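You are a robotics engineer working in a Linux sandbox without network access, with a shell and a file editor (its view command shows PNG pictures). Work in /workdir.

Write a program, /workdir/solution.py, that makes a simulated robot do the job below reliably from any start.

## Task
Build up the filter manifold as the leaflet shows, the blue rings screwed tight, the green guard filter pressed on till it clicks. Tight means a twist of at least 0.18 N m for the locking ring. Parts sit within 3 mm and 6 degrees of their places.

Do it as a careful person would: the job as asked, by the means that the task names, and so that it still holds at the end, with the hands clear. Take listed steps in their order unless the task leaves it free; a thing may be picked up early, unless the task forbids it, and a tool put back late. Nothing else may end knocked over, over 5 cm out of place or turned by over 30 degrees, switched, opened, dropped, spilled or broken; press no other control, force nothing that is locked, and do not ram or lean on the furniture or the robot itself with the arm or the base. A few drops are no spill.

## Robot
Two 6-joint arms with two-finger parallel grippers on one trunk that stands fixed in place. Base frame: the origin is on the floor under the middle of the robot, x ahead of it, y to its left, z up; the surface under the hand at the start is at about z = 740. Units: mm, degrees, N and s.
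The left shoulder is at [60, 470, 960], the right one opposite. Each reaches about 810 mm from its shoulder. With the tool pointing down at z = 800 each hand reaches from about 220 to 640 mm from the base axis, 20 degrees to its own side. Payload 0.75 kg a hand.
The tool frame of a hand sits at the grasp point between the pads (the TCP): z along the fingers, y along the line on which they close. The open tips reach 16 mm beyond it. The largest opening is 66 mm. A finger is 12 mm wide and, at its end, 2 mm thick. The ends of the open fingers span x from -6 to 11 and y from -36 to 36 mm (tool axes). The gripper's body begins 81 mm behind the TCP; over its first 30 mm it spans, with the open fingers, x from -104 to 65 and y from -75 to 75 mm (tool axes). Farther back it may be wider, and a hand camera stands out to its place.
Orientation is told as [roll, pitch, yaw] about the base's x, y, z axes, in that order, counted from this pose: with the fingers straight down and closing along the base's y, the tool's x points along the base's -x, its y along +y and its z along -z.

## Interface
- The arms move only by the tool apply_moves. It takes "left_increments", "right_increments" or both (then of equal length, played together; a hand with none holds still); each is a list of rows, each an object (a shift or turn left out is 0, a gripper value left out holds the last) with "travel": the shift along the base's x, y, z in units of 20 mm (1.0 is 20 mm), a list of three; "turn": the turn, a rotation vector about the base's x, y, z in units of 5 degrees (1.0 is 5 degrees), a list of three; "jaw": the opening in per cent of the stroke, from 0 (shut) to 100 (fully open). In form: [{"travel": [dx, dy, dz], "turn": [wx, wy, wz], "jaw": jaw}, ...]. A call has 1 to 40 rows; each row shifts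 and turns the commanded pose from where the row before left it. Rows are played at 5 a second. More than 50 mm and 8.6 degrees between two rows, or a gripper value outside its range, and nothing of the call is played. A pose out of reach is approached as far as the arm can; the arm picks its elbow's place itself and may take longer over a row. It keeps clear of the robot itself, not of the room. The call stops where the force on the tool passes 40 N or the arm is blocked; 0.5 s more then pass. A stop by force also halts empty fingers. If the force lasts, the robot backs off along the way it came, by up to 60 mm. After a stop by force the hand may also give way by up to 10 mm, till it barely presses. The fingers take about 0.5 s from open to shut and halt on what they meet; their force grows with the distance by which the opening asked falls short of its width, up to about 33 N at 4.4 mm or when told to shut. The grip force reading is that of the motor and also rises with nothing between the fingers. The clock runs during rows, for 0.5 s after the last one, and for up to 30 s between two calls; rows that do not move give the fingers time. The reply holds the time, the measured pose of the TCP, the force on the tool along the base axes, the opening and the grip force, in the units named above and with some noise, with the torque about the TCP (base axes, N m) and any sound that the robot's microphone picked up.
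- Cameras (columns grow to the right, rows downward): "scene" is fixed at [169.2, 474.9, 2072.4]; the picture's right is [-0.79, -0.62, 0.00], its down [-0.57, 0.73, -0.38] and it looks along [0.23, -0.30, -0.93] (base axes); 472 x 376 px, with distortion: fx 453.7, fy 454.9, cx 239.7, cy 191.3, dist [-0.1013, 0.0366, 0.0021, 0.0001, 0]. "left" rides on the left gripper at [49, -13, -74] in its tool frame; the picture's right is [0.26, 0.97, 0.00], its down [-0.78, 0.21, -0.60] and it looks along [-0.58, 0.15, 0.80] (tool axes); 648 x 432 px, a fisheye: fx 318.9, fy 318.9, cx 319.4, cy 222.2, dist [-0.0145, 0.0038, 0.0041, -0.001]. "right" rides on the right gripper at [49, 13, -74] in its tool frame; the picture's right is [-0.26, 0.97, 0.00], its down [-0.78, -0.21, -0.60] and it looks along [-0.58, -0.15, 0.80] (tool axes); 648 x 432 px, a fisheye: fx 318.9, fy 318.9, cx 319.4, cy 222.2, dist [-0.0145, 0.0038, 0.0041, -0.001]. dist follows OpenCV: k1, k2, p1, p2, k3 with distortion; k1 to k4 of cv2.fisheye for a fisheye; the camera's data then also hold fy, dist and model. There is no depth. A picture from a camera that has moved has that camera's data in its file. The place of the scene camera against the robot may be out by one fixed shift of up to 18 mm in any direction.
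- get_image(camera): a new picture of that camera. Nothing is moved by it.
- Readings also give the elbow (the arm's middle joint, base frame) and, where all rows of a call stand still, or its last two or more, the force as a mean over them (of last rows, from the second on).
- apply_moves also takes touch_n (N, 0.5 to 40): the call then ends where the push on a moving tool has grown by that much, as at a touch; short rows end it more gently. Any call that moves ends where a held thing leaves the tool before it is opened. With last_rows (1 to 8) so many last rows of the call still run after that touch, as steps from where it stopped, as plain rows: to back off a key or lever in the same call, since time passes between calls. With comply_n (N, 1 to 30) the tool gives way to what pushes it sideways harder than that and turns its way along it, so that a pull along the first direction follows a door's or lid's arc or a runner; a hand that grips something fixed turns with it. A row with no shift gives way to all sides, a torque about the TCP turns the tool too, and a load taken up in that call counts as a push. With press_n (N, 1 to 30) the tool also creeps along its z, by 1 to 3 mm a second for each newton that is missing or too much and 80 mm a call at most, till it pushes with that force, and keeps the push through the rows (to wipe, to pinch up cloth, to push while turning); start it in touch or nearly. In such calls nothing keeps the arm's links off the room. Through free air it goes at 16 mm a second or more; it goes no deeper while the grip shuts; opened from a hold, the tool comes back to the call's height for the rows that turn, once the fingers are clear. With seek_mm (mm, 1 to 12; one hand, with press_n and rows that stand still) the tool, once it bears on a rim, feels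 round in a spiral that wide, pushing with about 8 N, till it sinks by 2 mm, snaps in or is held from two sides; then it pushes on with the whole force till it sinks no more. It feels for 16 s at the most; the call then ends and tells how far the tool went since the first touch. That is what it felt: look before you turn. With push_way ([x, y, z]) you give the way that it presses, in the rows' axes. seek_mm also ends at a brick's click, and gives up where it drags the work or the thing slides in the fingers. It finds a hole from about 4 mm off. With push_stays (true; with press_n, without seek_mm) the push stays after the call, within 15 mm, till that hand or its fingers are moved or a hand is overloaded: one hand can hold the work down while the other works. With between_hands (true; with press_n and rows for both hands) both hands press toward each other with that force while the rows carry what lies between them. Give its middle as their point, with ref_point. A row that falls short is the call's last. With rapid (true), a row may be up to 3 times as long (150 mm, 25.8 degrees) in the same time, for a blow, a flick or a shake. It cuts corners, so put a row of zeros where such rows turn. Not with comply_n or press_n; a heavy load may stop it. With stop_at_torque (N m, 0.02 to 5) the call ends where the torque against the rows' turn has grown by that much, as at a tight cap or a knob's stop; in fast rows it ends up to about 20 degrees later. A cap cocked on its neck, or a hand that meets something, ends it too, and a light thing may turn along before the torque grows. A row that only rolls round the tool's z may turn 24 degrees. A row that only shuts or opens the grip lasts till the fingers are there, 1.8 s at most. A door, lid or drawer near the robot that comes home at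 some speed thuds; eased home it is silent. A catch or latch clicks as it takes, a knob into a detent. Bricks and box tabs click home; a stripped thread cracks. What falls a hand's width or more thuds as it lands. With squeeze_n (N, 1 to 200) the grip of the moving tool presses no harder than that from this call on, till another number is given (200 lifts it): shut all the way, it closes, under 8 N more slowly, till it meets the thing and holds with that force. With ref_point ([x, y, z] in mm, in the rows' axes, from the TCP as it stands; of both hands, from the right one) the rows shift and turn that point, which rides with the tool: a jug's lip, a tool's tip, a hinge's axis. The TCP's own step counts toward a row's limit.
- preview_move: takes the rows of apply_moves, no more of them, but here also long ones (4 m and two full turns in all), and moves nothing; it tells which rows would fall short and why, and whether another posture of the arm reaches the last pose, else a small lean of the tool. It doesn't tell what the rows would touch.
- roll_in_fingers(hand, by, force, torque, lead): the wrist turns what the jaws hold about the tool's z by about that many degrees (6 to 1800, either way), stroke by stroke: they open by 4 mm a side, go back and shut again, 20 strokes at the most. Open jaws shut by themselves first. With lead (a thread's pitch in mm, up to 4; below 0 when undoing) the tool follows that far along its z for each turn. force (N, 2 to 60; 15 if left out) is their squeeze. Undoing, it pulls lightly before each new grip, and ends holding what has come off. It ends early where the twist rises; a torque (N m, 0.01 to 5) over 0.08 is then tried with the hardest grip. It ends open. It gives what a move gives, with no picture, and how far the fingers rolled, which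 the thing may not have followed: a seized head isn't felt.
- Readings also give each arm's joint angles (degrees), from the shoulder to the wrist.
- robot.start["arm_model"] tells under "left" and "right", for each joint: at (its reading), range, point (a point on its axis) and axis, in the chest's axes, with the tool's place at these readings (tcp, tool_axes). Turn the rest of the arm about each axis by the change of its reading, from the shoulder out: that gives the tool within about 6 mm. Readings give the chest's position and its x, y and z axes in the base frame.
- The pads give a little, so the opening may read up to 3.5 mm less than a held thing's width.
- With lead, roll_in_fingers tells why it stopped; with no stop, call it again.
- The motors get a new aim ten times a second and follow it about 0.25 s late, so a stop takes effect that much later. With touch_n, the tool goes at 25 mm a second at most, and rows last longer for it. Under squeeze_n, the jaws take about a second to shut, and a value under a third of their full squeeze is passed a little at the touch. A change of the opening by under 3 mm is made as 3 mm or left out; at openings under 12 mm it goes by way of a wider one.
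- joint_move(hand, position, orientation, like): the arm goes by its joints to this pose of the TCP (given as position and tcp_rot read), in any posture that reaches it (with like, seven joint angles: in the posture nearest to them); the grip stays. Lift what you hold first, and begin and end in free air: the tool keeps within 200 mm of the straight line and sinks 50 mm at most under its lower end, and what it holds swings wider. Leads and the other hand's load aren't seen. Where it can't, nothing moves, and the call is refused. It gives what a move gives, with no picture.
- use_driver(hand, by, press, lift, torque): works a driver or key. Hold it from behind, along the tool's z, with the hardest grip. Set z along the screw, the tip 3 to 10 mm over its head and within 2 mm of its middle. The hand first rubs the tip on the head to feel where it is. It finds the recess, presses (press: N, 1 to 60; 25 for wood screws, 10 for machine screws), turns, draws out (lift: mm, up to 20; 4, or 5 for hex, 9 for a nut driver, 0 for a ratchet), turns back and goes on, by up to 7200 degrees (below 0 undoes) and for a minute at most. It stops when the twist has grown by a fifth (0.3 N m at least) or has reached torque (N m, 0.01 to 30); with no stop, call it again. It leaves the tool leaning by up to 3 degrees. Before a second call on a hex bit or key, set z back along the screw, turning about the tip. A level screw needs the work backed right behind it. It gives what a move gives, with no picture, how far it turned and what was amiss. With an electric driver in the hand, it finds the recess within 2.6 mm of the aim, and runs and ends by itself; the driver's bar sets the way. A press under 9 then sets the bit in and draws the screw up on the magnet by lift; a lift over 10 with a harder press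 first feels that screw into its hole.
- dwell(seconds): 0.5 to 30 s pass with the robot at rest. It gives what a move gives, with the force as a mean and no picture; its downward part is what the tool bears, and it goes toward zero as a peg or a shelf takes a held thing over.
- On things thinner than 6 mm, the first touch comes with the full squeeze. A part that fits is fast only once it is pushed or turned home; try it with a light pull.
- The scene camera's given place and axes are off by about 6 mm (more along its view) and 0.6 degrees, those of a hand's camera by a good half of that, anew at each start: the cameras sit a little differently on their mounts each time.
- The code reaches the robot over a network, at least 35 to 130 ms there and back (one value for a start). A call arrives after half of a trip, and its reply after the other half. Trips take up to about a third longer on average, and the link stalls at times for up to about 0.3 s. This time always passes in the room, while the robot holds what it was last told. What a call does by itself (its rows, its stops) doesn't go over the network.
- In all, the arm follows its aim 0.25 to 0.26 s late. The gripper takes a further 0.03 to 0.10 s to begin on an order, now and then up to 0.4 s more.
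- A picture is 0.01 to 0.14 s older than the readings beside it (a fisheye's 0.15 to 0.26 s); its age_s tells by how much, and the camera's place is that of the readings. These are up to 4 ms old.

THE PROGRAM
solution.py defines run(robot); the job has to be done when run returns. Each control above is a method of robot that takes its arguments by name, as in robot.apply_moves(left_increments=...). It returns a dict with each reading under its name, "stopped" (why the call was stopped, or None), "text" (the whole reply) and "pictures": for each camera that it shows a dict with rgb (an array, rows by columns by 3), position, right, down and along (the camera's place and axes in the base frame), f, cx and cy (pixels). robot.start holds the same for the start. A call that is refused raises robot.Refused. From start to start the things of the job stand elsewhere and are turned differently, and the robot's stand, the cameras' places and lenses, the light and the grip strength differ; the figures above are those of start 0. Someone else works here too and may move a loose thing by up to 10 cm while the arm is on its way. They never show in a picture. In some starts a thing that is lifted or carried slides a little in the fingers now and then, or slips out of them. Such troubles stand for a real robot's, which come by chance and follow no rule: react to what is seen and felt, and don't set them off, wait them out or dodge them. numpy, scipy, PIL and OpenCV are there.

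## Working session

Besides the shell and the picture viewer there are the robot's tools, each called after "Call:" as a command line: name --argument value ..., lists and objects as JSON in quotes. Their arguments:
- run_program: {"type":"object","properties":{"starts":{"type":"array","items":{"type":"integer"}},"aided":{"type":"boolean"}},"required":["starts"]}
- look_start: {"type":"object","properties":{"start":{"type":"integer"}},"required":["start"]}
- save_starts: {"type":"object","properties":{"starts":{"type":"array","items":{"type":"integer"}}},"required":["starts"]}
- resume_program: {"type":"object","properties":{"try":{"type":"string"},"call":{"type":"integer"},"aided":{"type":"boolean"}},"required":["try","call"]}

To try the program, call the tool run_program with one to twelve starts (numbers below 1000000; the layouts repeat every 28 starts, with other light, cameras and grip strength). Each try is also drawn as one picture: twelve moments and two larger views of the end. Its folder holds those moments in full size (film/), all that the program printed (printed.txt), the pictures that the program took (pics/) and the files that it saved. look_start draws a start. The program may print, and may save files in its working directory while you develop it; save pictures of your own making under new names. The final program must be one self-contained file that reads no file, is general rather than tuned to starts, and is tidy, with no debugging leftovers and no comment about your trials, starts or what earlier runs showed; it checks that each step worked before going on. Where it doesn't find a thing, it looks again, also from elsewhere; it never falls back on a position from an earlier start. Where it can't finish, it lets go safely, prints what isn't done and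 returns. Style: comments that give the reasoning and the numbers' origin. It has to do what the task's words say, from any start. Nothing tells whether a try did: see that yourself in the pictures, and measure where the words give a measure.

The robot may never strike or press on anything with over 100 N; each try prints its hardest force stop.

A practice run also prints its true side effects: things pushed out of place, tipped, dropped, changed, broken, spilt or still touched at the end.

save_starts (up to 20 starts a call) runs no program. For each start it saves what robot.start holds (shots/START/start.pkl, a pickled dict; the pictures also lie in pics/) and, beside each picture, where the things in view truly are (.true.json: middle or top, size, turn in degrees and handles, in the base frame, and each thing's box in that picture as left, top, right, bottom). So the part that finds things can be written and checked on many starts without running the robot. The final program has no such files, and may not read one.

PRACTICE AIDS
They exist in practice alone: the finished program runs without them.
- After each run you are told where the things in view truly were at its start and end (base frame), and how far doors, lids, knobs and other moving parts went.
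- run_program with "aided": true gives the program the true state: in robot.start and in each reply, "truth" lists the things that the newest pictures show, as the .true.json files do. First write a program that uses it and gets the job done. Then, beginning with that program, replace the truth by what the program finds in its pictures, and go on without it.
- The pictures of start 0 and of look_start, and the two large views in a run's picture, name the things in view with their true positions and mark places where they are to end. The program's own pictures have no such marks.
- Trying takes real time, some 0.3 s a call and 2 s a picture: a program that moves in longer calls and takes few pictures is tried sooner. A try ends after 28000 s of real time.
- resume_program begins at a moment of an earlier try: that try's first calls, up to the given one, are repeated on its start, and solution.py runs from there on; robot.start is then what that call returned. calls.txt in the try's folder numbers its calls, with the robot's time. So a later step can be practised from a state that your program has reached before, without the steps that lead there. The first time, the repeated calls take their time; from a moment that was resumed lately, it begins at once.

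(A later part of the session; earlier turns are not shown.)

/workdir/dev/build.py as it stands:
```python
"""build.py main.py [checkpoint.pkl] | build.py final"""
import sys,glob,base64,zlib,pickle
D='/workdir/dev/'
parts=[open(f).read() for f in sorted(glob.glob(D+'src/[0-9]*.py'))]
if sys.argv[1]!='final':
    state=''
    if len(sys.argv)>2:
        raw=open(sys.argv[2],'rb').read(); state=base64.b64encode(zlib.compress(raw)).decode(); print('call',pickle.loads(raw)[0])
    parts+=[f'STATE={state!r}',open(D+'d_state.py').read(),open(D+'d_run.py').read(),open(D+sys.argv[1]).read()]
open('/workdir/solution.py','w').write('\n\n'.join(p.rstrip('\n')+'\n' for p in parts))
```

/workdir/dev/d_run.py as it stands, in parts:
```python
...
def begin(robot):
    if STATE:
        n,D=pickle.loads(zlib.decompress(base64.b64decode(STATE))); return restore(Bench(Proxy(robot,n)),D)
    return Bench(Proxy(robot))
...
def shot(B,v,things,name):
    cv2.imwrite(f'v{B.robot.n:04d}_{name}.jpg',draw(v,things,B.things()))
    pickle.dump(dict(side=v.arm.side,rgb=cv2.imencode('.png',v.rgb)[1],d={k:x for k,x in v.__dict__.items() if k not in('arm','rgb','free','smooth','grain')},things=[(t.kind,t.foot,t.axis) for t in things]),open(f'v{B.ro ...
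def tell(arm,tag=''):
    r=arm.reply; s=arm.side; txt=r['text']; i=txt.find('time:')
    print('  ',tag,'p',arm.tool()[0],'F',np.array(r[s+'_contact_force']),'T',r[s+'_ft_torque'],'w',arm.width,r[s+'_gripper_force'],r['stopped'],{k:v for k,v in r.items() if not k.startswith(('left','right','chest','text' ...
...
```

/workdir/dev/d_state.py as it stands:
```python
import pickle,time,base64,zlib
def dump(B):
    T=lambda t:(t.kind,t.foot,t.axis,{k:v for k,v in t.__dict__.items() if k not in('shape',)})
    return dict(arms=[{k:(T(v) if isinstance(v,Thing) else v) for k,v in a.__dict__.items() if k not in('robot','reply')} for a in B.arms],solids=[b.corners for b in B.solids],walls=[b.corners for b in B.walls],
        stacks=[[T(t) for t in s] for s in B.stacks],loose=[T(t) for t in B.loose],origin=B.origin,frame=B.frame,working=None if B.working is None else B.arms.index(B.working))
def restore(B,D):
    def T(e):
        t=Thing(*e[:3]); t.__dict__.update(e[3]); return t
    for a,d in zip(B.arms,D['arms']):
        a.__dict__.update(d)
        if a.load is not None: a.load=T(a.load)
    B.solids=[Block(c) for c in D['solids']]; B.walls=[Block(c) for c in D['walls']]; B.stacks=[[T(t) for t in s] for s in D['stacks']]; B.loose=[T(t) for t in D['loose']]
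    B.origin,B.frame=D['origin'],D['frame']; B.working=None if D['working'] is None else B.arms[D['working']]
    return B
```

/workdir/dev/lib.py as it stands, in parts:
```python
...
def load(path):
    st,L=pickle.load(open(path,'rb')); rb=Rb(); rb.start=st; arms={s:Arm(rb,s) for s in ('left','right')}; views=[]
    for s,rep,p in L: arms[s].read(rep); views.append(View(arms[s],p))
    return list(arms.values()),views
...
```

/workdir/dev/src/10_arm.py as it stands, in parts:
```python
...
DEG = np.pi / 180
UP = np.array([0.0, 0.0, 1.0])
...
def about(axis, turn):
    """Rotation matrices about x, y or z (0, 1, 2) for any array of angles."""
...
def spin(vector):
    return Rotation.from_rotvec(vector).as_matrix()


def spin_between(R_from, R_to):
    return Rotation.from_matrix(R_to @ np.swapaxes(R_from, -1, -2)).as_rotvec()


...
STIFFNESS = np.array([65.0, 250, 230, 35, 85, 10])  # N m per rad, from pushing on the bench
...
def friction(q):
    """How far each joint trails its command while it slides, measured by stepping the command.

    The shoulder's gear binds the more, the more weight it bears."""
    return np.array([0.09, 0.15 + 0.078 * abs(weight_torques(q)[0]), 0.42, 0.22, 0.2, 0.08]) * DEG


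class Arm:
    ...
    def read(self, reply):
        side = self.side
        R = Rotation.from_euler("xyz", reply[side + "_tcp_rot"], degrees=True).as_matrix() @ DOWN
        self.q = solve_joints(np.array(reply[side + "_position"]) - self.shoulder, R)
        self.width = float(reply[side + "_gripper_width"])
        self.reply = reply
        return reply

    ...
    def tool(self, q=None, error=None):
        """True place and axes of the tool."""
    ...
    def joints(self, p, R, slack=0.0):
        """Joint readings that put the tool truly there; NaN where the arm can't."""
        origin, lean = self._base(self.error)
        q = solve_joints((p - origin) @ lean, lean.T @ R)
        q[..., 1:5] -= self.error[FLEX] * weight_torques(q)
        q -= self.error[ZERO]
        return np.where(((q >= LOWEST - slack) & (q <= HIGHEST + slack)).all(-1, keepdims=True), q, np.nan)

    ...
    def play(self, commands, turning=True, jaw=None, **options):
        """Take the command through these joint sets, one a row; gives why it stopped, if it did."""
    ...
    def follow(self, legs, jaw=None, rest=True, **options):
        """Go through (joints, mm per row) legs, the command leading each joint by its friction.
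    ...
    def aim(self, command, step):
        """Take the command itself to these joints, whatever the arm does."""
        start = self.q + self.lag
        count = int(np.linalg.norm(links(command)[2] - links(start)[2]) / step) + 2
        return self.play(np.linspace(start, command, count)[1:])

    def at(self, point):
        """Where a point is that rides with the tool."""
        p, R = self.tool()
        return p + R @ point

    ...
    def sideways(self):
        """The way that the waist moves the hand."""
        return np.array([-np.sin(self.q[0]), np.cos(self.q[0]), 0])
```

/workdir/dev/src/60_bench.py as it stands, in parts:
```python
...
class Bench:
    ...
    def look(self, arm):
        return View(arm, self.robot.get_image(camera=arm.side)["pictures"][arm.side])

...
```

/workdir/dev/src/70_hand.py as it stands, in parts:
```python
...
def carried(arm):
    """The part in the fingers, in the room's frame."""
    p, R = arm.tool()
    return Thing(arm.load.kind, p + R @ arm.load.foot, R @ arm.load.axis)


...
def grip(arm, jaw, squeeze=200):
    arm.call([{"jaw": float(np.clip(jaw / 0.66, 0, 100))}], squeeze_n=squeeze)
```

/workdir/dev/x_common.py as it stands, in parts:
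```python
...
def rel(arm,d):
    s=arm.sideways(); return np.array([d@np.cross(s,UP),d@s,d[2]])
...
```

View /tmp/a.png

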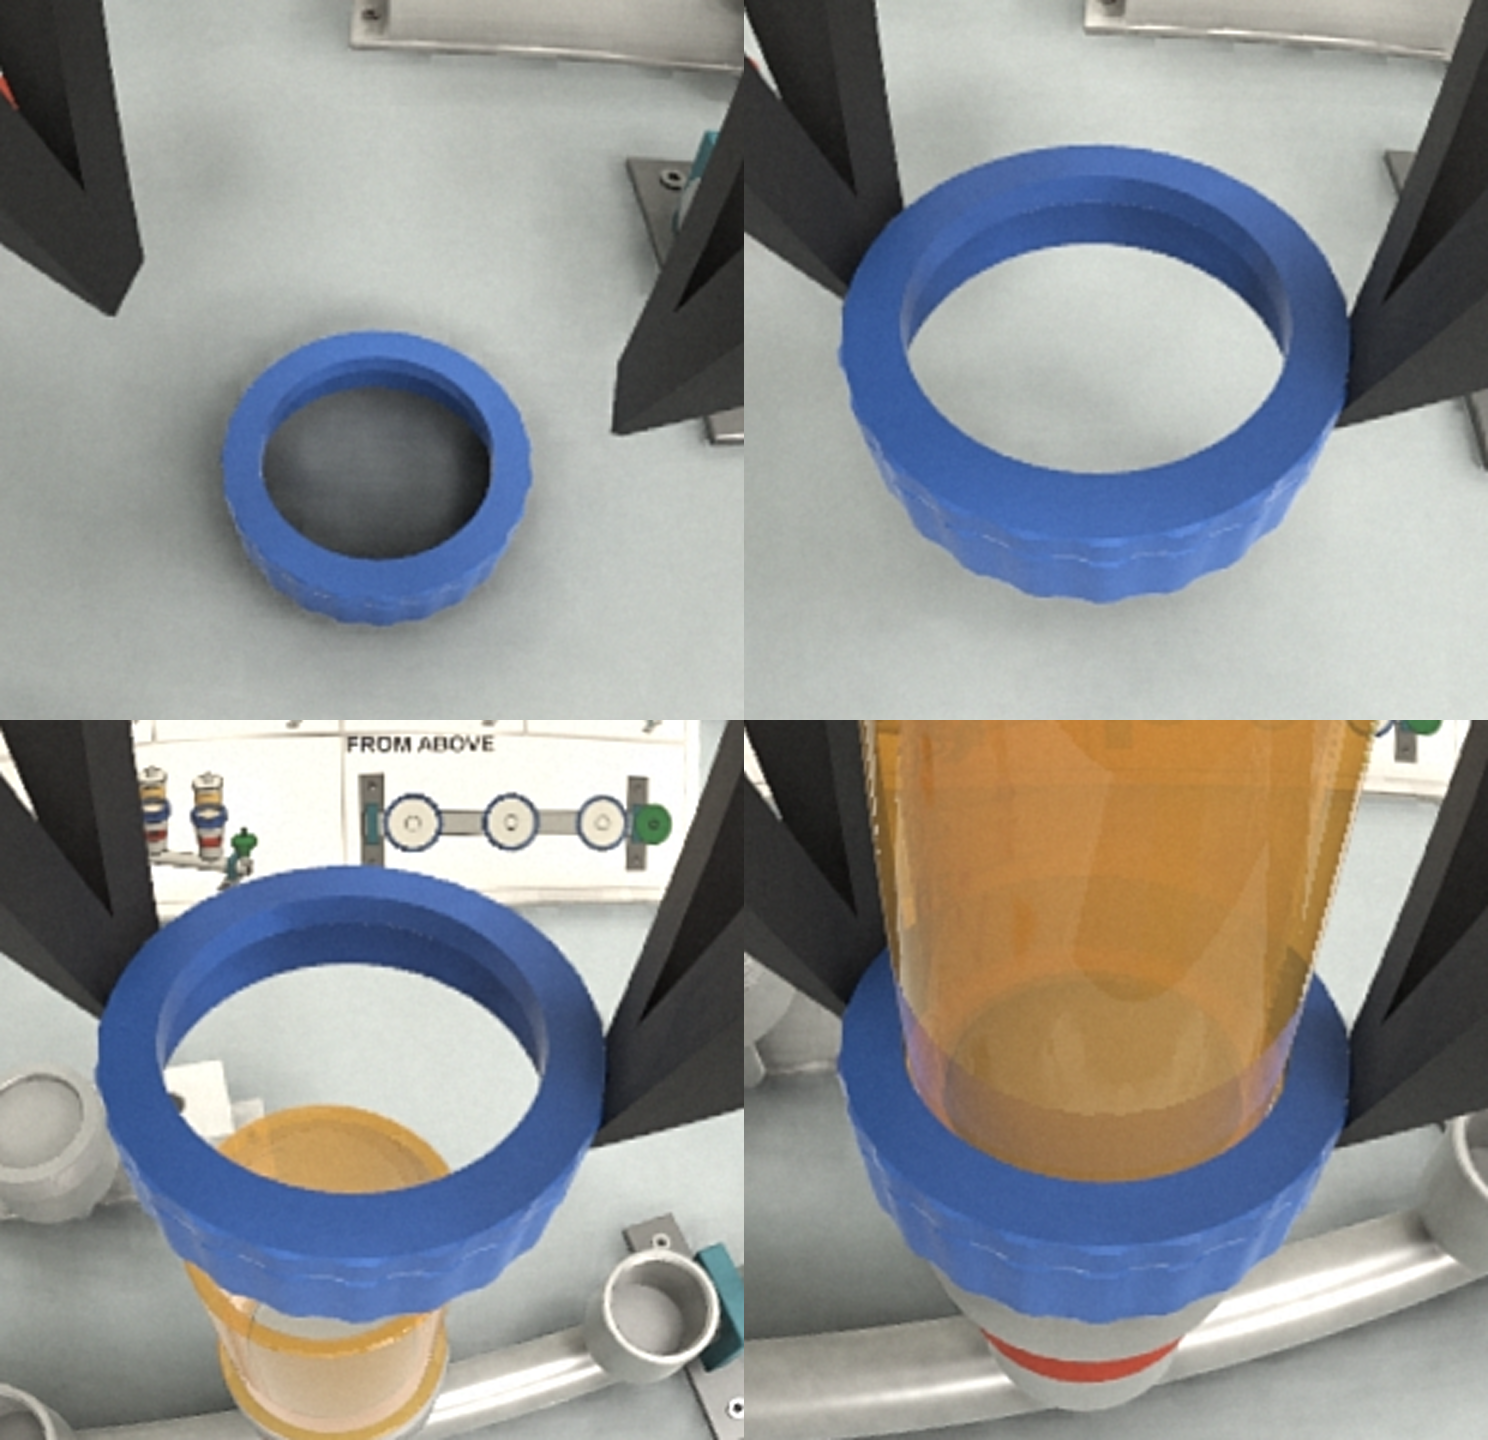

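```bash
cd /workdir; cat > /tmp/x.py <<'E'
def turned(p,R,c,a):
    S=about(2,a); return c+S@(p-c),S@R
def run(robot):
    B=begin(robot); L,Rt=B.arms; arm=L; st=B.stacks[1]
    t=carried(arm); c=t.foot.copy(); c[:2]=st[4].foot[:2]; print('foot',t.foot,'funnel',st[4].foot,'head',st[2].foot); tell(arm)
    p0,R0=arm.tool(); f=arm.load.foot; p0=p0+(c-t.foot)
    def rep(tag):
        r=arm.reply; txt=r['text']
        print(tag,'off',rel(arm,arm.at(f)-c),'F',rel(arm,np.array(r['left_contact_force'])),'T',r['left_ft_torque'],'lag',np.round((cmd-arm.q)/DEG,2).tolist(),'w',arm.width,r['stopped'],r.get('heard'))
    for k in range(8):
        a0=0 if k==0 else 45
        for a in np.arange(a0-22.5,-46,-22.5):
            z=arm.at(f)[2]-c[2]
            cmd=arm.joints(*turned(p0+UP*(z-9),R0,c,a*DEG)); arm.play(np.linspace(arm.q+arm.lag,cmd,6)[1:]); rep('%d %.0f'%(k,a))
        z=arm.at(f)[2]-c[2]
        arm.aim(arm.q,8); grip(arm,66)
        arm.follow([(arm.joints(*turned(p0+UP*z,R0,c,a*DEG)),18) for a in (-22,0,22,45)]); cmd=arm.q+arm.lag; rep('back')
        if k%2: v=B.look(arm); shot(B,v,[],'open')
        grip(arm,0); rep('shut')
E
cat dev/x_common.py /tmp/x.py > dev/t_x.py; python3 dev/build.py t_x.py runs/028_start0/ck_ring_down.pkl
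```

```text
call 240
```

Call:
resume_program --try "028_start0" --call 240

```text
start 0: the program ran to its end; ended at 455 s after 66 calls; force stops 0; side effects: mf ring0 is still touched; picture: runs/029_start0/film.png
truly, at the start (base frame, mm): rubber bung middle [670.0, 311.0, 754.0], turned 127.0 degrees; filter head middle [770.0, 306.0, 773.0], turned -19.0 degrees; frit disc middle [364.0, 165.0, 757.0], turned -90.0 degrees; filter funnel middle [615.0, -9.0, 771.0], turned 128.0 degrees; funnel lid middle [534.0, -273.0, 752.0], turned -50.0 degrees; rubber bung middle [523.0, 434.0, 754.0], turned -124.0 degrees; filter head middle [528.0, 48.0, 773.0], turned 162.0 degrees; frit disc middle [364.0, 95.0, 757.0], turned -90.0 degrees; filter funnel middle [502.0, -143.0, 771.0], turned 122.0 degrees; funnel lid middle [375.0, -168.0, 752.0], turned -68.0 degrees; rubber bung middle [346.0, 271.0, 754.0], turned -153.0 degrees; filter head middle [596.0, 177.0, 779.0], turned -140.0 degrees; frit disc middle [364.0, 25.0, 757.0], turned -90.0 degrees; filter funnel middle [361.0, -78.0, 771.0], turned 122.0 degrees; funnel lid middle [391.0, -267.0, 752.0], turned -102.0 degrees; locking ring middle [430.0, 322.0, 748.0], turned 24.0 degrees
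truly, at the end (base frame, mm): rubber bung middle [670.0, 311.0, 754.0], turned 127.0 degrees; filter head middle [770.0, 306.0, 773.0], turned -19.0 degrees; frit disc middle [364.0, 165.0, 757.0], turned -90.0 degrees; filter funnel middle [490.0, 92.0, 881.0], turned -22.0 degrees; funnel lid middle [534.0, -273.0, 752.0], turned -50.0 degrees; rubber bung middle [523.0, 434.0, 754.0], turned -124.0 degrees; filter head middle [489.0, 94.0, 817.0], turned 23.0 degrees; filter funnel middle [502.0, -143.0, 771.0], turned 122.0 degrees; funnel lid middle [375.0, -168.0, 752.0], turned -68.0 degrees; rubber bung middle [489.0, 95.0, 800.0], turned 174.0 degrees; filter head middle [596.0, 177.0, 779.0], turned -140.0 degrees; frit disc middle [364.0, 25.0, 757.0], turned -90.0 degrees; filter funnel middle [361.0, -78.0, 771.0], turned 122.0 degrees; funnel lid middle [391.0, -267.0, 752.0], turned -102.0 degrees; locking ring middle [489.0, 93.0, 852.0], turned 54.0 degrees; locking ring middle [326.0, 365.0, 748.0], turned 142.0 degrees
-0.1 -0.8] T [-0.04, 0.09, 0.0] lag [0.09, 0.0, 0.0, 0.0, 0.0, 0.0] w 66.0 None None
shut off [ 0.7 -0.4  0.5] F [1.8 0.3 0.3] T [-0.16, 0.0, -0.01] lag [0.07, 0.1, -0.17, -0.08, 0.14, -0.09] w 57.8 None None
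5 22 off [ 1.9 -0.7  0.3] F [ 6.6 -0.2  8.3] T [0.25, 0.25, 0.03] lag [-0.09, 0.53, 0.71, 0.48, -0.7, -0.15] w 57.8 None None
5 0 off [ 2.3 -2.   0.3] F [-3.2 -0.5  4.1] T [-0.09, -0.24, 0.02] lag [-0.21, 0.16, 1.46, 1.15, -1.41, -0.28] w 57.8 None None
5 -22 off [-0.2 -3.6  0.1] F [-11.    0.6   2.2] T [0.03, -0.14, 0.05] lag [-0.19, 0.09, 1.54, 1.49, -2.15, -0.31] w 57.8 None None
5 -45 off [-0.5 -4.4 -0.2] F [-14.7  -1.    2. ] T [0.04, -0.22, 0.07] lag [-0.18, -0.66, 2.92, 1.55, -3.55, 0.07] w 57.8 None None
back off [ 0.4 -0.7  1.2] F [ 7.9 -0.  -0.3] T [0.11, 0.22, 0.03] lag [0.04, 0.0, 0.0, 0.0, 0.0, 0.0] w 66.0 None None
shut off [-0.2 -0.4  1.3] F [-10.1   0.6  -0.2] T [-0.22, -0.1, -0.02] lag [0.05, -0.0, 0.03, -0.1, -0.2, 0.03] w 57.6 None None
6 22 off [2.6 0.3 1.1] F [ 8.3 -0.8  9.9] T [0.38, 0.29, -0.01] lag [-0.19, 0.44, 0.85, 0.47, -0.66, -0.44] w 57.6 None None
6 0 off [ 3.2 -1.3  0.9] F [6.5 0.5 9. ] T [0.27, 0.21, -0.02] lag [-0.32, 0.11, 1.5, 1.29, -1.19, -0.75] w 57.6 None None
6 -22 off [ 1.2 -2.2  0.8] F [ 0.9 -0.2  5. ] T [0.2, 0.09, 0.0] lag [-0.4, 0.01, 1.68, 1.71, -1.96, -0.61] w 57.6 None None
6 -45 off [ 0.8 -3.   0.5] F [-12.2  -0.1   2.1] T [-0.07, -0.24, 0.03] lag [-0.33, -0.75, 3.07, 1.59, -3.38, 0.11] w 57.6 None None
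back off [ 0.  -1.8  1. ] F [-11.2  -0.1  -1.2] T [-0.13, -0.27, -0.03] lag [0.09, 0.0, 0.0, 0.0, 0.0, 0.0] w 66.0 None None
shut off [-0.2 -0.8  1.5] F [-10.    0.7   0.5] T [-0.14, -0.05, -0.02] lag [-0.04, 0.05, 0.02, 0.11, -0.1, -0.17] w 57.6 None None
7 22 off [2.8 0.1 1. ] F [ 6.8  0.3 10.4] T [0.4, 0.24, -0.02] lag [-0.14, 0.25, 1.17, 0.41, -0.94, -0.18] w 57.6 None None
7 0 off [ 3.4 -1.3  0.9] F [-2.4 -0.6  6.9] T [0.08, -0.12, -0.01] lag [-0.28, 0.09, 1.54, 1.17, -1.21, -0.07] w 57.6 None None
7 -22 off [ 1.8 -2.3  1. ] F [-5.4 -0.1  4.7] T [0.08, 0.0, 0.0] lag [-0.4, -0.03, 1.78, 1.72, -1.91, -0.51] w 57.6 None None
7 -45 off [ 1.3 -3.5  0.4] F [-13.5  -1.1   2.3] T [-0.15, -0.24, 0.08] lag [-0.31, -0.71, 2.9, 1.66, -3.06, -0.02] w 57.6 None None
back off [-0.7 -1.9 -0.1] F [-10.4  -0.3  -1.8] T [-0.13, -0.22, -0.09] lag [0.09, 0.0, 0.0, 0.0, 0.0, 0.0] w 66.0 None None
shut off [-0.8 -1.7  0.4] F [-7.6 -0.1  0. ] T [-0.07, 0.04, 0.0] lag [0.04, -0.01, 0.13, 0.09, -0.17, 0.01] w 57.6 None None
```

```bash
cd /workdir; cut -c1-170 runs/029_start0/printed.txt | head -36; python3 - <<'E'
import cv2,pickle,numpy as np,glob
ims=[]
for n in sorted(glob.glob('runs/029_start0/v*open.pkl')):
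    d=pickle.load(open(n,'rb')); im=cv2.imdecode(d['rgb'],1)[::-1,::-1,::-1]
    ims.append(cv2.resize(im[130:420,170:480],None,fx=2.,fy=2.,interpolation=cv2.INTER_CUBIC))
cv2.imwrite('/tmp/a.png',np.vstack([np.hstack(ims[:2]),np.hstack(ims[2:])]))
E
```

```text
foot [490.8  90.6 847.1] funnel [490.7  91.3 849.7] head [488.   91.7 784.2]
    p [494.2  88.7 868.1] F [ 3.4 -3.1 12.6] T [0.3, 0.27, 0.01] w 57.6 32.4 None {'arm_model': {'left': {'at': [34.68, 16.27, 0.0, 80.16, -0.04, 84.44, 34.47], 'range': 
0 -22 off [ 0.2 -0.6  0.5] F [ 9.4 -0.5  7.6] T [0.25, 0.13, 0.05] lag [-0.2, 1.37, -0.82, 0.76, 0.38, 0.17] w 57.4 None None
0 -45 off [-1.3 -0.2  0.6] F [-15.1  -0.5   1.7] T [-0.12, -0.13, 0.09] lag [-0.58, 0.88, -0.01, 1.64, -0.91, -0.28] w 57.4 None None
back off [-2.3  3.3  1.9] F [ 1.4  0.2 -0.8] T [-0.08, 0.01, 0.01] lag [0.09, 0.0, 0.0, 0.0, 0.0, 0.0] w 66.0 None None
shut off [-2.3  2.5  2.3] F [-8.6 -0.  -0.3] T [-0.11, -0.24, -0.02] lag [0.08, 0.04, 0.02, 0.26, -0.04, 0.3] w 57.2 None None
1 22 off [1.7 2.8 1.9] F [ 8.6 -0.1  9.8] T [0.56, 0.19, -0.05] lag [-0.29, 0.74, 0.23, 0.06, -0.25, -0.57] w 57.2 None None
1 0 off [3.7 1.  1.9] F [9.1 0.4 9.3] T [0.47, 0.13, -0.04] lag [-0.4, 0.03, 1.67, 0.85, -1.27, -0.65] w 57.2 None None
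1 -22 off [ 2.  -0.2  2.1] F [-11.1  -0.4   2.3] T [-0.1, -0.41, 0.04] lag [-0.52, 0.25, 1.25, 1.52, -1.31, -0.6] w 57.2 None None
1 -45 off [ 1.7 -1.9  2. ] F [-15.3   0.2   2.9] T [0.0, -0.33, 0.04] lag [-0.48, -0.6, 2.77, 1.73, -2.87, -0.32] w 57.2 None None
back off [0.1 1.2 2. ] F [1.5 0.  0.1] T [0.05, -0.08, -0.03] lag [-0.04, 0.0, 0.0, 0.0, 0.0, 0.0] w 66.0 None None
shut off [0.2 0.9 2.1] F [11.   0.   3.1] T [0.15, 0.31, 0.07] lag [-0.03, 0.05, -0.07, 0.05, 0.11, -0.0] w 57.6 None None
2 22 off [2.3 0.8 2. ] F [8.9 0.4 8.8] T [0.38, 0.22, 0.01] lag [-0.22, 0.51, 0.75, 0.42, -0.64, -0.15] w 57.6 None None
2 0 off [ 2.9 -0.9  1.8] F [10.6  0.6  8. ] T [0.29, 0.21, 0.0] lag [-0.25, 0.18, 1.36, 0.95, -1.15, 0.05] w 57.6 None None
2 -22 off [ 1.2 -1.7  1.9] F [-13.7   0.6   2.6] T [-0.16, -0.22, 0.09] lag [-0.41, 0.14, 1.45, 1.59, -1.71, -0.29] w 57.6 None None
2 -45 off [ 0.7 -2.1  1.8] F [-14.7  -0.9   1.5] T [-0.09, -0.29, 0.06] lag [-0.44, -0.51, 2.63, 1.65, -2.97, 0.04] w 57.6 None None
back off [ 0.1 -0.7  1.4] F [-9.7  0.9 -1.3] T [-0.2, -0.12, -0.03] lag [0.07, 0.0, 0.0, 0.0, 0.0, 0.0] w 66.0 None None
shut off [0.1 0.1 1.8] F [11.7 -0.2  4. ] T [0.21, 0.38, 0.03] lag [0.02, 0.09, -0.1, -0.08, 0.08, -0.13] w 58.0 None None
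3 22 off [1.8 0.  1.5] F [9.7 0.2 9.5] T [0.31, 0.24, 0.01] lag [-0.16, 0.42, 0.91, 0.45, -0.93, -0.1] w 58.0 None None
3 0 off [ 2.2 -0.9  1.3] F [11.2 -0.8  8.8] T [0.24, 0.2, 0.0] lag [-0.34, 0.19, 1.36, 1.24, -1.32, -0.25] w 58.0 None None
3 -22 off [ 1.  -1.9  1.4] F [-13.3  -0.    1.5] T [-0.14, -0.3, 0.01] lag [-0.45, 0.18, 1.37, 1.77, -1.71, -0.21] w 58.0 None None
3 -45 off [ 0.2 -2.2  1.2] F [-13.6  -1.3   2.5] T [-0.02, -0.21, 0.08] lag [-0.42, -0.85, 3.29, 1.61, -3.76, 0.25] w 58.0 None None
back off [-0.6 -2.   2.9] F [-10.   -0.1  -1.8] T [-0.14, -0.25, -0.06] lag [0.09, 0.0, 0.0, 0.0, 0.0, 0.0] w 66.0 None None
shut off [-0.4 -1.5  3.2] F [-10.9   0.9  -0.8] T [-0.25, -0.09, -0.04] lag [0.02, 0.04, -0.02, 0.05, 0.06, 0.01] w 58.0 None None
4 22 off [ 2.5 -0.1  3.2] F [5.  0.7 9.8] T [0.3, 0.19, -0.02] lag [-0.17, 0.51, 0.77, 0.51, -0.6, -0.23] w 58.0 None None
4 0 off [ 3.4 -1.2  3.1] F [0.6 0.2 8.3] T [0.26, 0.28, 0.0] lag [-0.31, 0.16, 1.4, 1.22, -1.05, -0.51] w 58.0 None None
4 -22 off [ 2.8 -2.9  3. ] F [-13.2   0.3   4.4] T [-0.13, -0.2, 0.06] lag [-0.27, -0.08, 1.81, 1.52, -1.62, -0.21] w 58.0 None None
4 -45 off [ 1.6 -4.1  2.8] F [-13.9  -0.2   3.5] T [-0.02, -0.06, 0.07] lag [-0.2, -0.69, 2.93, 1.54, -2.98, 0.33] w 58.0 None None
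back off [ 0.8 -0.9  0.4] F [ 2.8 -0.1 -0.8] T [-0.04, 0.09, 0.0] lag [0.09, 0.0, 0.0, 0.0, 0.0, 0.0] w 66.0 None None
shut off [ 0.7 -0.4  0.5] F [1.8 0.3 0.3] T [-0.16, 0.0, -0.01] lag [0.07, 0.1, -0.17, -0.08, 0.14, -0.09] w 57.8 None None
5 22 off [ 1.9 -0.7  0.3] F [ 6.6 -0.2  8.3] T [0.25, 0.25, 0.03] lag [-0.09, 0.53, 0.71, 0.48, -0.7, -0.15] w 57.8 None None
5 0 off [ 2.3 -2.   0.3] F [-3.2 -0.5  4.1] T [-0.09, -0.24, 0.02] lag [-0.21, 0.16, 1.46, 1.15, -1.41, -0.28] w 57.8 None None
5 -22 off [-0.2 -3.6  0.1] F [-11.    0.6   2.2] T [0.03, -0.14, 0.05] lag [-0.19, 0.09, 1.54, 1.49, -2.15, -0.31] w 57.8 None None
5 -45 off [-0.5 -4.4 -0.2] F [-14.7  -1.    2. ] T [0.04, -0.22, 0.07] lag [-0.18, -0.66, 2.92, 1.55, -3.55, 0.07] w 57.8 None None
back off [ 0.4 -0.7  1.2] F [ 7.9 -0.  -0.3] T [0.11, 0.22, 0.03] lag [0.04, 0.0, 0.0, 0.0, 0.0, 0.0] w 66.0 None None
shut off [-0.2 -0.4  1.3] F [-10.1   0.6  -0.2] T [-0.22, -0.1, -0.02] lag [0.05, -0.0, 0.03, -0.1, -0.2, 0.03] w 57.6 None None
```

View /tmp/a.png

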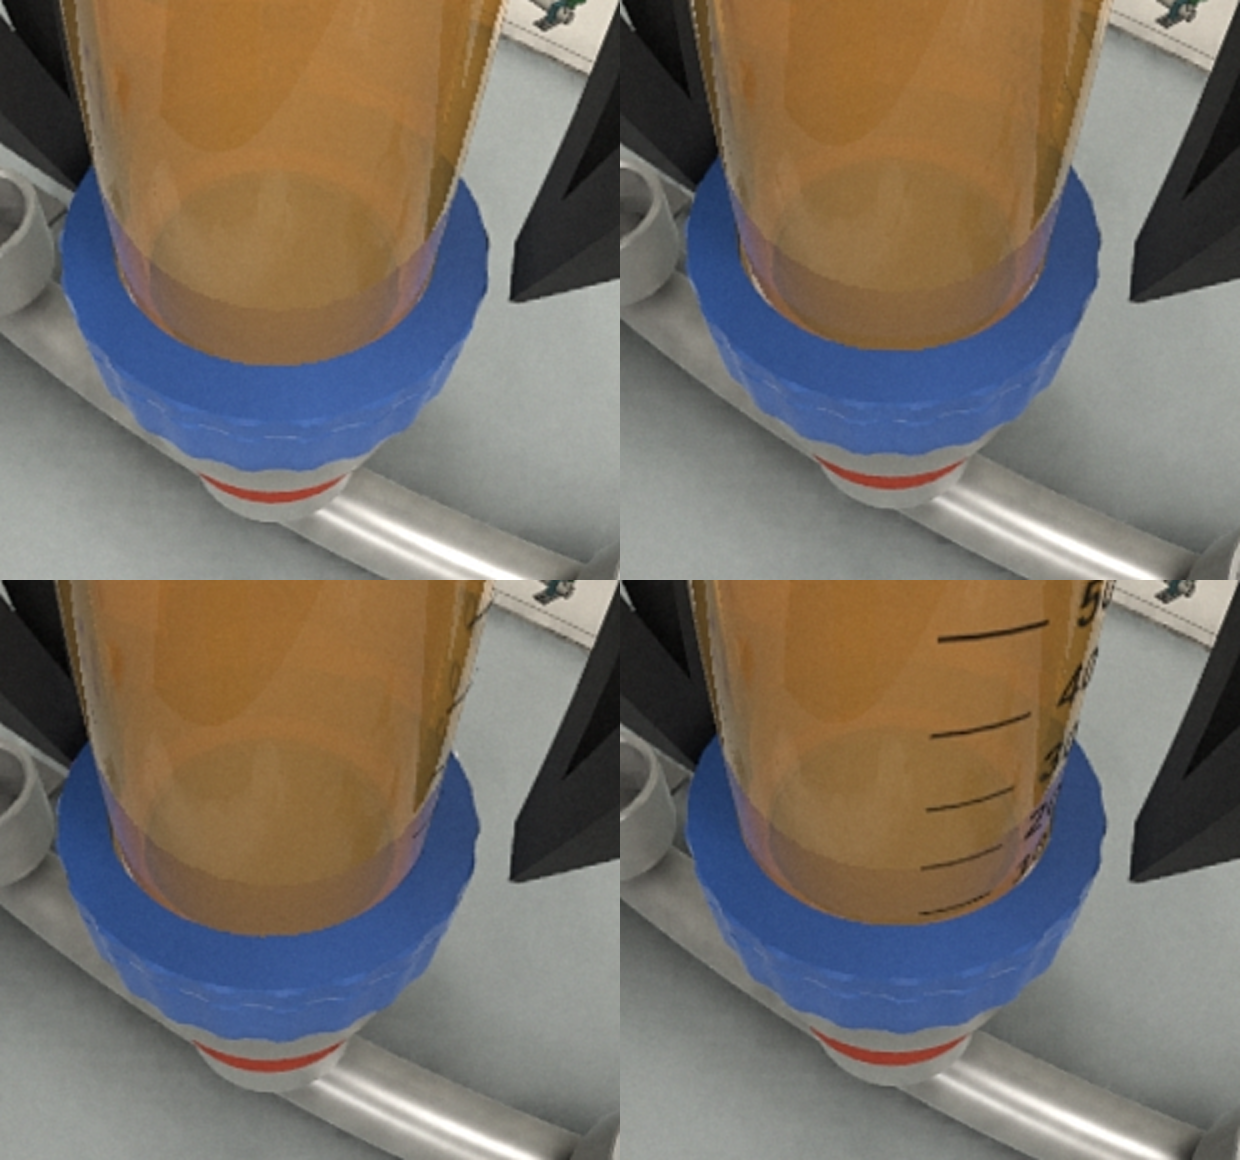

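```bash
cd /workdir; cat > /tmp/x.py <<'E'
def turned(p,R,c,a):
    S=about(2,a); return c+S@(p-c),S@R
def truth(B,cam='left'):
    r=B.robot.get_image(camera=cam); out=[]
    for e in r.get('truth',[]):
        c=e.get('centre') or e.get('middle')
        if np.hypot(c[0]-489,c[1]-95)<15: out.append({k:v for k,v in e.items() if k not in('box','size','handles')})
    print('   ',' | '.join('%s %s %s %s'%(e['name'].split()[-1],e['centre'],e.get('turn',e.get('yaw')),e.get('tilt','')) for e in out))
    return r
def run(robot):
    B=begin(robot); L,Rt=B.arms; arm=L; st=B.stacks[1]
    t=carried(arm); c=t.foot.copy(); c[:2]=(489.5,92); r=truth(B); print(r['truth'][0])
    p0,R0=arm.tool(); f=arm.load.foot; p0=p0+(c-t.foot); print(arm.q/DEG)
    def rep(tag):
        r=arm.reply; txt=r['text']
        print(tag,'off',rel(arm,arm.at(f)-c),'F',rel(arm,np.array(r['left_contact_force'])),'T',r['left_ft_torque'],'lag',np.round((cmd-arm.q)/DEG,2).tolist(),'w',arm.width,r['stopped'],r.get('heard'))
    for k in range(16):
        a0=0 if k==0 else 45
        z=-0.3*k
        cmd=arm.q+arm.lag
        for a in np.arange(a0-45,-46,-45):
            way=[arm.joints(*turned(p0+UP*(z-5),R0,c,b*DEG)) for b in np.linspace(a+45,a,9)[1:]]
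            cmd=way[-1]; arm.play(way+[cmd]*2); rep('%d %.0f'%(k,a))
        arm.aim(arm.q,8); grip(arm,66); truth(B)
        arm.follow([(arm.joints(*turned(p0+UP*z,R0,c,a*DEG)),18) for a in (-22,0,22,45)]); cmd=arm.q+arm.lag
        grip(arm,0)
    grip(arm,66)
E
cat dev/x_common.py /tmp/x.py > dev/t_x.py; python3 dev/build.py t_x.py runs/028_start0/ck_ring_down.pkl
```

```text
call 240
```

Call:
resume_program --try "028_start0" --call 240 --aided true

```text
start 0: the program ran to its end; ended at 552 s after 113 calls; force stops 0; side effects: none; picture: runs/030_start0/film.png
truly, at the start (base frame, mm): rubber bung middle [670.0, 311.0, 754.0], turned 127.0 degrees; filter head middle [770.0, 306.0, 773.0], turned -19.0 degrees; frit disc middle [364.0, 165.0, 757.0], turned -90.0 degrees; filter funnel middle [615.0, -9.0, 771.0], turned 128.0 degrees; funnel lid middle [534.0, -273.0, 752.0], turned -50.0 degrees; rubber bung middle [523.0, 434.0, 754.0], turned -124.0 degrees; filter head middle [528.0, 48.0, 773.0], turned 162.0 degrees; frit disc middle [364.0, 95.0, 757.0], turned -90.0 degrees; filter funnel middle [502.0, -143.0, 771.0], turned 122.0 degrees; funnel lid middle [375.0, -168.0, 752.0], turned -68.0 degrees; rubber bung middle [346.0, 271.0, 754.0], turned -153.0 degrees; filter head middle [596.0, 177.0, 779.0], turned -140.0 degrees; frit disc middle [364.0, 25.0, 757.0], turned -90.0 degrees; filter funnel middle [361.0, -78.0, 771.0], turned 122.0 degrees; funnel lid middle [391.0, -267.0, 752.0], turned -102.0 degrees; locking ring middle [430.0, 322.0, 748.0], turned 24.0 degrees
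truly, at the end (base frame, mm): rubber bung middle [670.0, 311.0, 754.0], turned 127.0 degrees; filter head middle [770.0, 306.0, 773.0], turned -19.0 degrees; frit disc middle [364.0, 165.0, 757.0], turned -90.0 degrees; filter funnel middle [489.0, 94.0, 881.0], turned 166.0 degrees; funnel lid middle [534.0, -273.0, 752.0], turned -50.0 degrees; rubber bung middle [523.0, 434.0, 754.0], turned -124.0 degrees; filter head middle [489.0, 94.0, 817.0], turned -145.0 degrees; filter funnel middle [502.0, -143.0, 771.0], turned 122.0 degrees; funnel lid middle [375.0, -168.0, 752.0], turned -68.0 degrees; rubber bung middle [489.0, 94.0, 800.0], turned 149.0 degrees; filter head middle [596.0, 177.0, 779.0], turned -140.0 degrees; frit disc middle [364.0, 25.0, 757.0], turned -90.0 degrees; filter funnel middle [361.0, -78.0, 771.0], turned 122.0 degrees; funnel lid middle [391.0, -267.0, 752.0], turned -102.0 degrees; locking ring middle [489.0, 94.0, 850.0], turned 62.0 degrees; locking ring middle [326.0, 365.0, 748.0], turned 142.0 degrees
0, 95.0, 800.0] 163.0 0 | ring [489.0, 95.0, 852.0] -118.0 0
10 0 off [ 1.9 -0.3 -2.3] F [2.  0.6 4.4] T [0.16, -0.12, 0.01] lag [-0.4, 0.19, 0.74, 1.23, -0.6, -0.23] w 57.8 None None
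10 -45 off [-0.1 -2.3 -2.2] F [-14.5   0.4   1.2] T [-0.09, -0.33, 0.03] lag [-0.3, -0.7, 2.41, 1.33, -2.81, 0.11] w 57.8 None None
    funnel [489.0, 96.0, 881.0] 92.0 0 | head [489.0, 96.0, 817.0] 134.0 0 | bung [489.0, 95.0, 800.0] 163.0 0 | ring [489.0, 96.0, 851.0] 153.0 0
11 0 off [ 0.7 -0.3 -5.5] F [5.1 0.2 3. ] T [0.34, 0.19, -0.02] lag [-0.44, -0.51, 1.56, 1.36, -1.64, -0.57] w 58.0 None None
11 -45 off [ 0.2 -2.3 -4.8] F [-15.9  -0.5   0.6] T [-0.09, -0.23, 0.04] lag [-0.2, -1.48, 3.5, 1.02, -3.68, 0.1] w 58.0 None None
    funnel [488.0, 95.0, 881.0] 46.0 0 | head [489.0, 95.0, 817.0] 92.0 0 | bung [489.0, 95.0, 800.0] 163.0 0 | ring [489.0, 95.0, 851.0] 63.0 0
12 0 off [ 3.  -0.8 -0.9] F [2.3 1.4 7.5] T [0.21, 0.05, -0.05] lag [-0.3, -0.18, 1.85, 1.08, -1.58, -0.35] w 58.0 None None
12 -45 off [ 0.8 -1.5 -1.4] F [-14.1  -0.5   1.4] T [-0.1, -0.29, 0.05] lag [-0.47, -0.81, 2.89, 1.57, -3.16, -0.37] w 58.0 None None
    funnel [490.0, 95.0, 881.0] 23.0 0 | head [489.0, 95.0, 817.0] 70.0 0 | bung [488.0, 95.0, 800.0] 160.0 0 | ring [489.0, 95.0, 851.0] -27.0 0
13 0 off [ 1.4 -1.4 -5.6] F [11.8  0.3  4.9] T [0.35, 0.14, -0.04] lag [-0.26, -0.23, 1.1, 1.16, -0.98, -0.55] w 58.0 None None
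13 -45 off [-0.6 -2.5 -5.3] F [-14.7  -0.9  -1. ] T [-0.14, -0.3, 0.04] lag [-0.28, -1.11, 2.79, 1.33, -3.21, -0.25] w 58.0 None None
    funnel [489.0, 96.0, 881.0] -18.0 0 | head [489.0, 96.0, 817.0] 30.0 0 | bung [489.0, 96.0, 800.0] 156.0 0 | ring [489.0, 96.0, 851.0] -117.0 0
14 0 off [ 2.6  0.4 -2.5] F [-1.9  0.1  4.9] T [0.08, -0.08, 0.04] lag [-0.48, 0.01, 1.29, 1.26, -1.07, -0.32] w 58.2 None None
14 -45 off [ 1.4 -1.4 -2.5] F [-12.9   0.6   1.5] T [-0.09, -0.22, 0.05] lag [-0.46, -0.71, 2.56, 1.54, -2.65, -0.32] w 58.2 None None
    funnel [489.0, 95.0, 881.0] -104.0 0 | head [489.0, 94.0, 817.0] -55.0 0 | bung [488.0, 95.0, 800.0] 155.0 0 | ring [489.0, 94.0, 850.0] 153.0 0
15 0 off [ 2.  -0.6 -5.8] F [11.  -0.2  4.2] T [0.17, 0.14, 0.0] lag [-0.31, -0.25, 1.21, 1.05, -0.96, 0.03] w 58.0 None None
15 -45 off [-0.5 -2.7 -5.6] F [-16.4  -0.    0.3] T [-0.09, -0.24, 0.07] lag [-0.28, -1.0, 2.63, 1.38, -3.04, -0.09] w 58.0 None None
    funnel [489.0, 96.0, 881.0] 166.0 0 | head [489.0, 96.0, 817.0] -145.0 0 | bung [488.0, 96.0, 800.0] 149.0 0 | ring [489.0, 96.0, 850.0] 63.0 0
```

```bash
cd /workdir; cut -c1-230 runs/030_start0/printed.txt | head -36
```

```text
    funnel [494.0, 94.0, 881.0] 120.0 3 | head [490.0, 95.0, 817.0] 160.0 3 | bung [489.0, 95.0, 800.0] -169.0 0 | ring [492.0, 94.0, 855.0] 8.0 3
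{'name': 'rubber bung', 'centre': [670.0, 311.0, 754.0], 'size': [42.0, 42.0, 28.0], 'yaw': 127.0, 'tilt': 0, 'foot_top_z': [740.0, 768.0]}
[-40.4  43.9  59.7  -0.4  67.1 -10.9]
0 -45 off [-2.6  0.2  1.4] F [-13.6  -0.8  -2.2] T [-0.16, -0.33, 0.02] lag [-0.56, 0.91, -0.56, 1.5, -0.55, -0.67] w 57.4 None None
    funnel [488.0, 96.0, 881.0] 85.0 0 | head [488.0, 96.0, 817.0] 126.0 0 | bung [488.0, 95.0, 800.0] -174.0 0 | ring [488.0, 96.0, 854.0] -37.0 0
1 0 off [4.1 1.7 3.3] F [12.4  0.9  8.7] T [0.46, 0.03, -0.04] lag [-0.54, 0.13, 1.38, 1.04, -0.85, -0.78] w 57.8 None None
1 -45 off [ 2.2 -1.   3.2] F [-14.   -0.2   1.8] T [-0.1, -0.36, 0.07] lag [-0.45, -0.86, 3.21, 1.36, -3.14, -0.13] w 57.8 None None
    funnel [489.0, 95.0, 881.0] 83.0 1 | head [489.0, 96.0, 817.0] 127.0 1 | bung [489.0, 96.0, 800.0] -175.0 0 | ring [489.0, 96.0, 854.0] -120.0 1
2 0 off [ 1.4 -0.2 -2.2] F [0.3 1.  1.7] T [0.09, -0.1, 0.01] lag [-0.4, -0.4, 1.46, 1.19, -1.37, -0.56] w 58.0 None None
2 -45 off [-0.1 -2.2 -1.6] F [-15.   -1.2   0. ] T [-0.15, -0.32, 0.04] lag [-0.32, -1.37, 3.36, 1.32, -3.63, -0.1] w 58.0 None None
    funnel [489.0, 96.0, 881.0] 37.0 0 | head [489.0, 96.0, 817.0] 80.0 0 | bung [489.0, 96.0, 800.0] -179.0 0 | ring [489.0, 96.0, 854.0] 151.0 0
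3 0 off [ 1.8 -0.8 -0.2] F [-1.5 -0.4  1.3] T [-0.12, -0.28, 0.04] lag [-0.29, 0.08, 0.97, 1.06, -0.86, -0.34] w 58.2 None None
3 -45 off [ 0.5 -1.4 -0.2] F [-10.9  -0.2   1. ] T [-0.07, -0.17, 0.05] lag [-0.42, -0.97, 2.89, 1.43, -3.14, -0.19] w 58.2 None None
    funnel [489.0, 96.0, 881.0] -11.0 0 | head [489.0, 96.0, 817.0] 34.0 0 | bung [489.0, 96.0, 800.0] 178.0 0 | ring [489.0, 96.0, 853.0] 61.0 0
4 0 off [ 1.4 -0.6 -1.3] F [11.7  0.1  6.3] T [0.28, 0.16, -0.04] lag [-0.31, 0.05, 0.86, 1.07, -0.83, -0.26] w 58.0 None None
4 -45 off [-0.8 -1.1 -1.1] F [-11.6   0.3   0.9] T [0.07, -0.16, 0.05] lag [-0.38, -0.88, 2.64, 1.23, -3.18, 0.01] w 58.0 None None
    funnel [489.0, 96.0, 881.0] -49.0 0 | head [489.0, 96.0, 817.0] -4.0 0 | bung [489.0, 96.0, 800.0] 177.0 0 | ring [489.0, 96.0, 853.0] -29.0 0
5 0 off [ 1.1 -0.2 -2.1] F [4.2 0.3 4.6] T [0.31, 0.13, 0.02] lag [-0.39, -0.27, 1.4, 1.18, -1.44, -0.46] w 58.0 None None
5 -45 off [ 0.1 -1.  -2.1] F [-17.2   0.1  -1.4] T [-0.04, -0.25, 0.05] lag [-0.3, -1.03, 2.82, 0.96, -3.1, 0.46] w 58.0 None None
    funnel [489.0, 95.0, 881.0] -92.0 0 | head [489.0, 95.0, 817.0] -47.0 0 | bung [489.0, 95.0, 800.0] 174.0 0 | ring [489.0, 95.0, 853.0] -118.0 0
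6 0 off [ 2.  -0.7 -0.8] F [-3.1 -0.9  1.9] T [-0.05, -0.31, -0.01] lag [-0.29, 0.31, 0.56, 1.04, -0.39, -0.55] w 58.0 None None
6 -45 off [ 0.5 -2.6 -1. ] F [-14.1   0.4   1.3] T [-0.02, -0.3, 0.08] lag [-0.32, -0.87, 2.71, 1.48, -2.95, -0.03] w 58.0 None None
    funnel [489.0, 96.0, 881.0] -113.0 0 | head [489.0, 96.0, 817.0] -68.0 0 | bung [489.0, 95.0, 800.0] 172.0 0 | ring [489.0, 96.0, 853.0] 152.0 0
7 0 off [ 1.1  0.2 -3. ] F [12.8  0.3  6.2] T [0.39, 0.18, -0.03] lag [-0.37, -0.2, 1.22, 1.02, -1.24, -0.19] w 58.0 None None
7 -45 off [ 0.1 -1.3 -2.5] F [-14.7  -1.   -0.2] T [-0.2, -0.34, 0.03] lag [-0.39, -1.04, 2.83, 1.28, -3.12, 0.07] w 58.0 None None
    funnel [490.0, 96.0, 881.0] -154.0 0 | head [490.0, 96.0, 817.0] -109.0 0 | bung [489.0, 96.0, 800.0] 170.0 0 | ring [490.0, 96.0, 852.0] 63.0 0
8 0 off [ 1.1 -0.9 -2.2] F [ 3.  -0.6  4.5] T [0.3, 0.24, -0.01] lag [-0.41, -0.2, 1.42, 1.45, -1.51, -0.88] w 58.0 None None
8 -45 off [ 0.3 -0.8 -2.2] F [-14.1  -0.1   0.7] T [-0.16, -0.28, 0.06] lag [-0.53, -1.05, 2.97, 1.55, -3.27, -0.63] w 58.0 None None
    funnel [489.0, 95.0, 881.0] 163.0 0 | head [489.0, 95.0, 817.0] -154.0 0 | bung [489.0, 95.0, 800.0] 168.0 0 | ring [489.0, 95.0, 852.0] -28.0 0
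9 0 off [ 2.9 -0.3 -2.2] F [12.1 -0.1  6.2] T [0.29, 0.15, 0.0] lag [-0.42, -0.07, 1.19, 1.28, -0.8, -0.57] w 58.0 None None
9 -45 off [ 1.3 -2.1 -2.1] F [-9.8  0.1  1.5] T [0.0, -0.15, 0.0] lag [-0.33, -0.73, 2.4, 1.38, -2.44, -0.06] w 58.0 None None
    funnel [489.0, 95.0, 881.0] 120.0 0 | head [489.0, 95.0, 817.0] 162.0 0 | bung [488.0, 95.0, 800.0] 163.0 0 | ring [489.0, 95.0, 852.0] -118.0 0
10 0 off [ 1.9 -0.3 -2.3] F [2.  0.6 4.4] T [0.16, -0.12, 0.01] lag [-0.4, 0.19, 0.74, 1.23, -0.6, -0.23] w 57.8 None None
10 -45 off [-0.1 -2.3 -2.2] F [-14.5   0.4   1.2] T [-0.09, -0.33, 0.03] lag [-0.3, -0.7, 2.41, 1.33, -2.81, 0.11] w 57.8 None None
    funnel [489.0, 96.0, 881.0] 92.0 0 | head [489.0, 96.0, 817.0] 134.0 0 | bung [489.0, 95.0, 800.0] 163.0 0 | ring [489.0, 96.0, 851.0] 153.0 0
11 0 off [ 0.7 -0.3 -5.5] F [5.1 0.2 3. ] T [0.34, 0.19, -0.02] lag [-0.44, -0.51, 1.56, 1.36, -1.64, -0.57] w 58.0 None None
```

```bash
cd /workdir; tail -5 runs/030_start0/calls.txt | cut -c1-200
cat > /tmp/x0.py <<'E'
def turned(p,R,c,a):
    S=about(2,a); return c+S@(p-c),S@R
def truth(B,cam='left',at=(489,95)):
    r=B.robot.get_image(camera=cam); out={}
    for e in r.get('truth',[]):
        c=e['centre']
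        if np.hypot(c[0]-at[0],c[1]-at[1])<15: out[e['name'].split()[-1]]=e
    print('   ',' | '.join('%s %s %s %s'%(k,np.array(e['centre']).astype(int),e['yaw'],e['tilt']) for k,e in out.items()),'REL',(out['ring']['yaw']-out['head']['yaw'])%360 if 'ring' in out and 'head' in out else None)
    return r
def wrenched(arm,q,point,F,M=np.zeros(3)):
    p,R=arm.tool(q); p1,R1=arm.tool(q+np.eye(6)*1e-4)
    tq=((p1+R1@point-p-R@point)@F/1000+spin_between(R,R1)@M)/1e-4
    return q+tq/STIFFNESS+np.clip(tq/1.0,-1,1)*friction(q)
E
cat > /tmp/x.py <<'E'
def run(robot):
    B=begin(robot); L,Rt=B.arms; arm=L; st=B.stacks[1]
    arm.read(robot.start); t=carried(arm); c=np.array([489.5,92,847.1-5]); truth(B)
    f=arm.load.foot
    R0=about(2,45*DEG)@arm.tool()[1]; R0=spin(np.cross(R0@arm.load.axis,UP))@R0; p0=c-R0@f; arm.lag*=0
    def rep(tag):
        r=arm.reply; txt=r['text']
        print(tag,'off',rel(arm,arm.at(f)-c),'F',rel(arm,np.array(r['left_contact_force'])),'T',r['left_ft_torque'],'lag',np.round((cmd-arm.q)/DEG,2).tolist(),'w',arm.width,r['stopped'],r.get('heard'))
    for N,side,mom in ((0,0,0),(10,0,0),(20,0,0),(27,0,0),(20,6,0),(20,12,0),(20,0,.5),(20,0,1.)):
        arm.follow([(arm.joints(*turned(p0,R0,c,a*DEG)),18) for a in (-15,10,30)])
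        grip(arm,0)
        def W(b):
            p,R=turned(p0,R0,c,b*DEG); return wrenched(arm,arm.joints(p,R),f,-UP*N+side*arm.sideways(),mom*np.cross(R[:,1],UP))
        cmd=W(30); arm.aim(cmd,4); rep('N %d side %d M %.1f'%(N,side,mom))
        for a in (10,-10,-30):
            way=[W(b) for b in np.linspace(a+20,a,7)[1:]]
            cmd=way[-1]; s=arm.play(way+[cmd]*3); rep('   %.0f'%a)
            if s: break
        truth(B); arm.aim(arm.joints(*turned(p0,R0,c,a*DEG)),5); grip(arm,66)
E
cat dev/x_common.py /tmp/x0.py /tmp/x.py > dev/t_x.py; python3 dev/build.py t_x.py runs/028_start0/ck_ring_down.pkl
```

```text
349 545.0 s apply_moves
350 545.1 s get_image
351 549.5 s apply_moves
352 551.0 s apply_moves
353 551.9 s apply_moves
call 240
```

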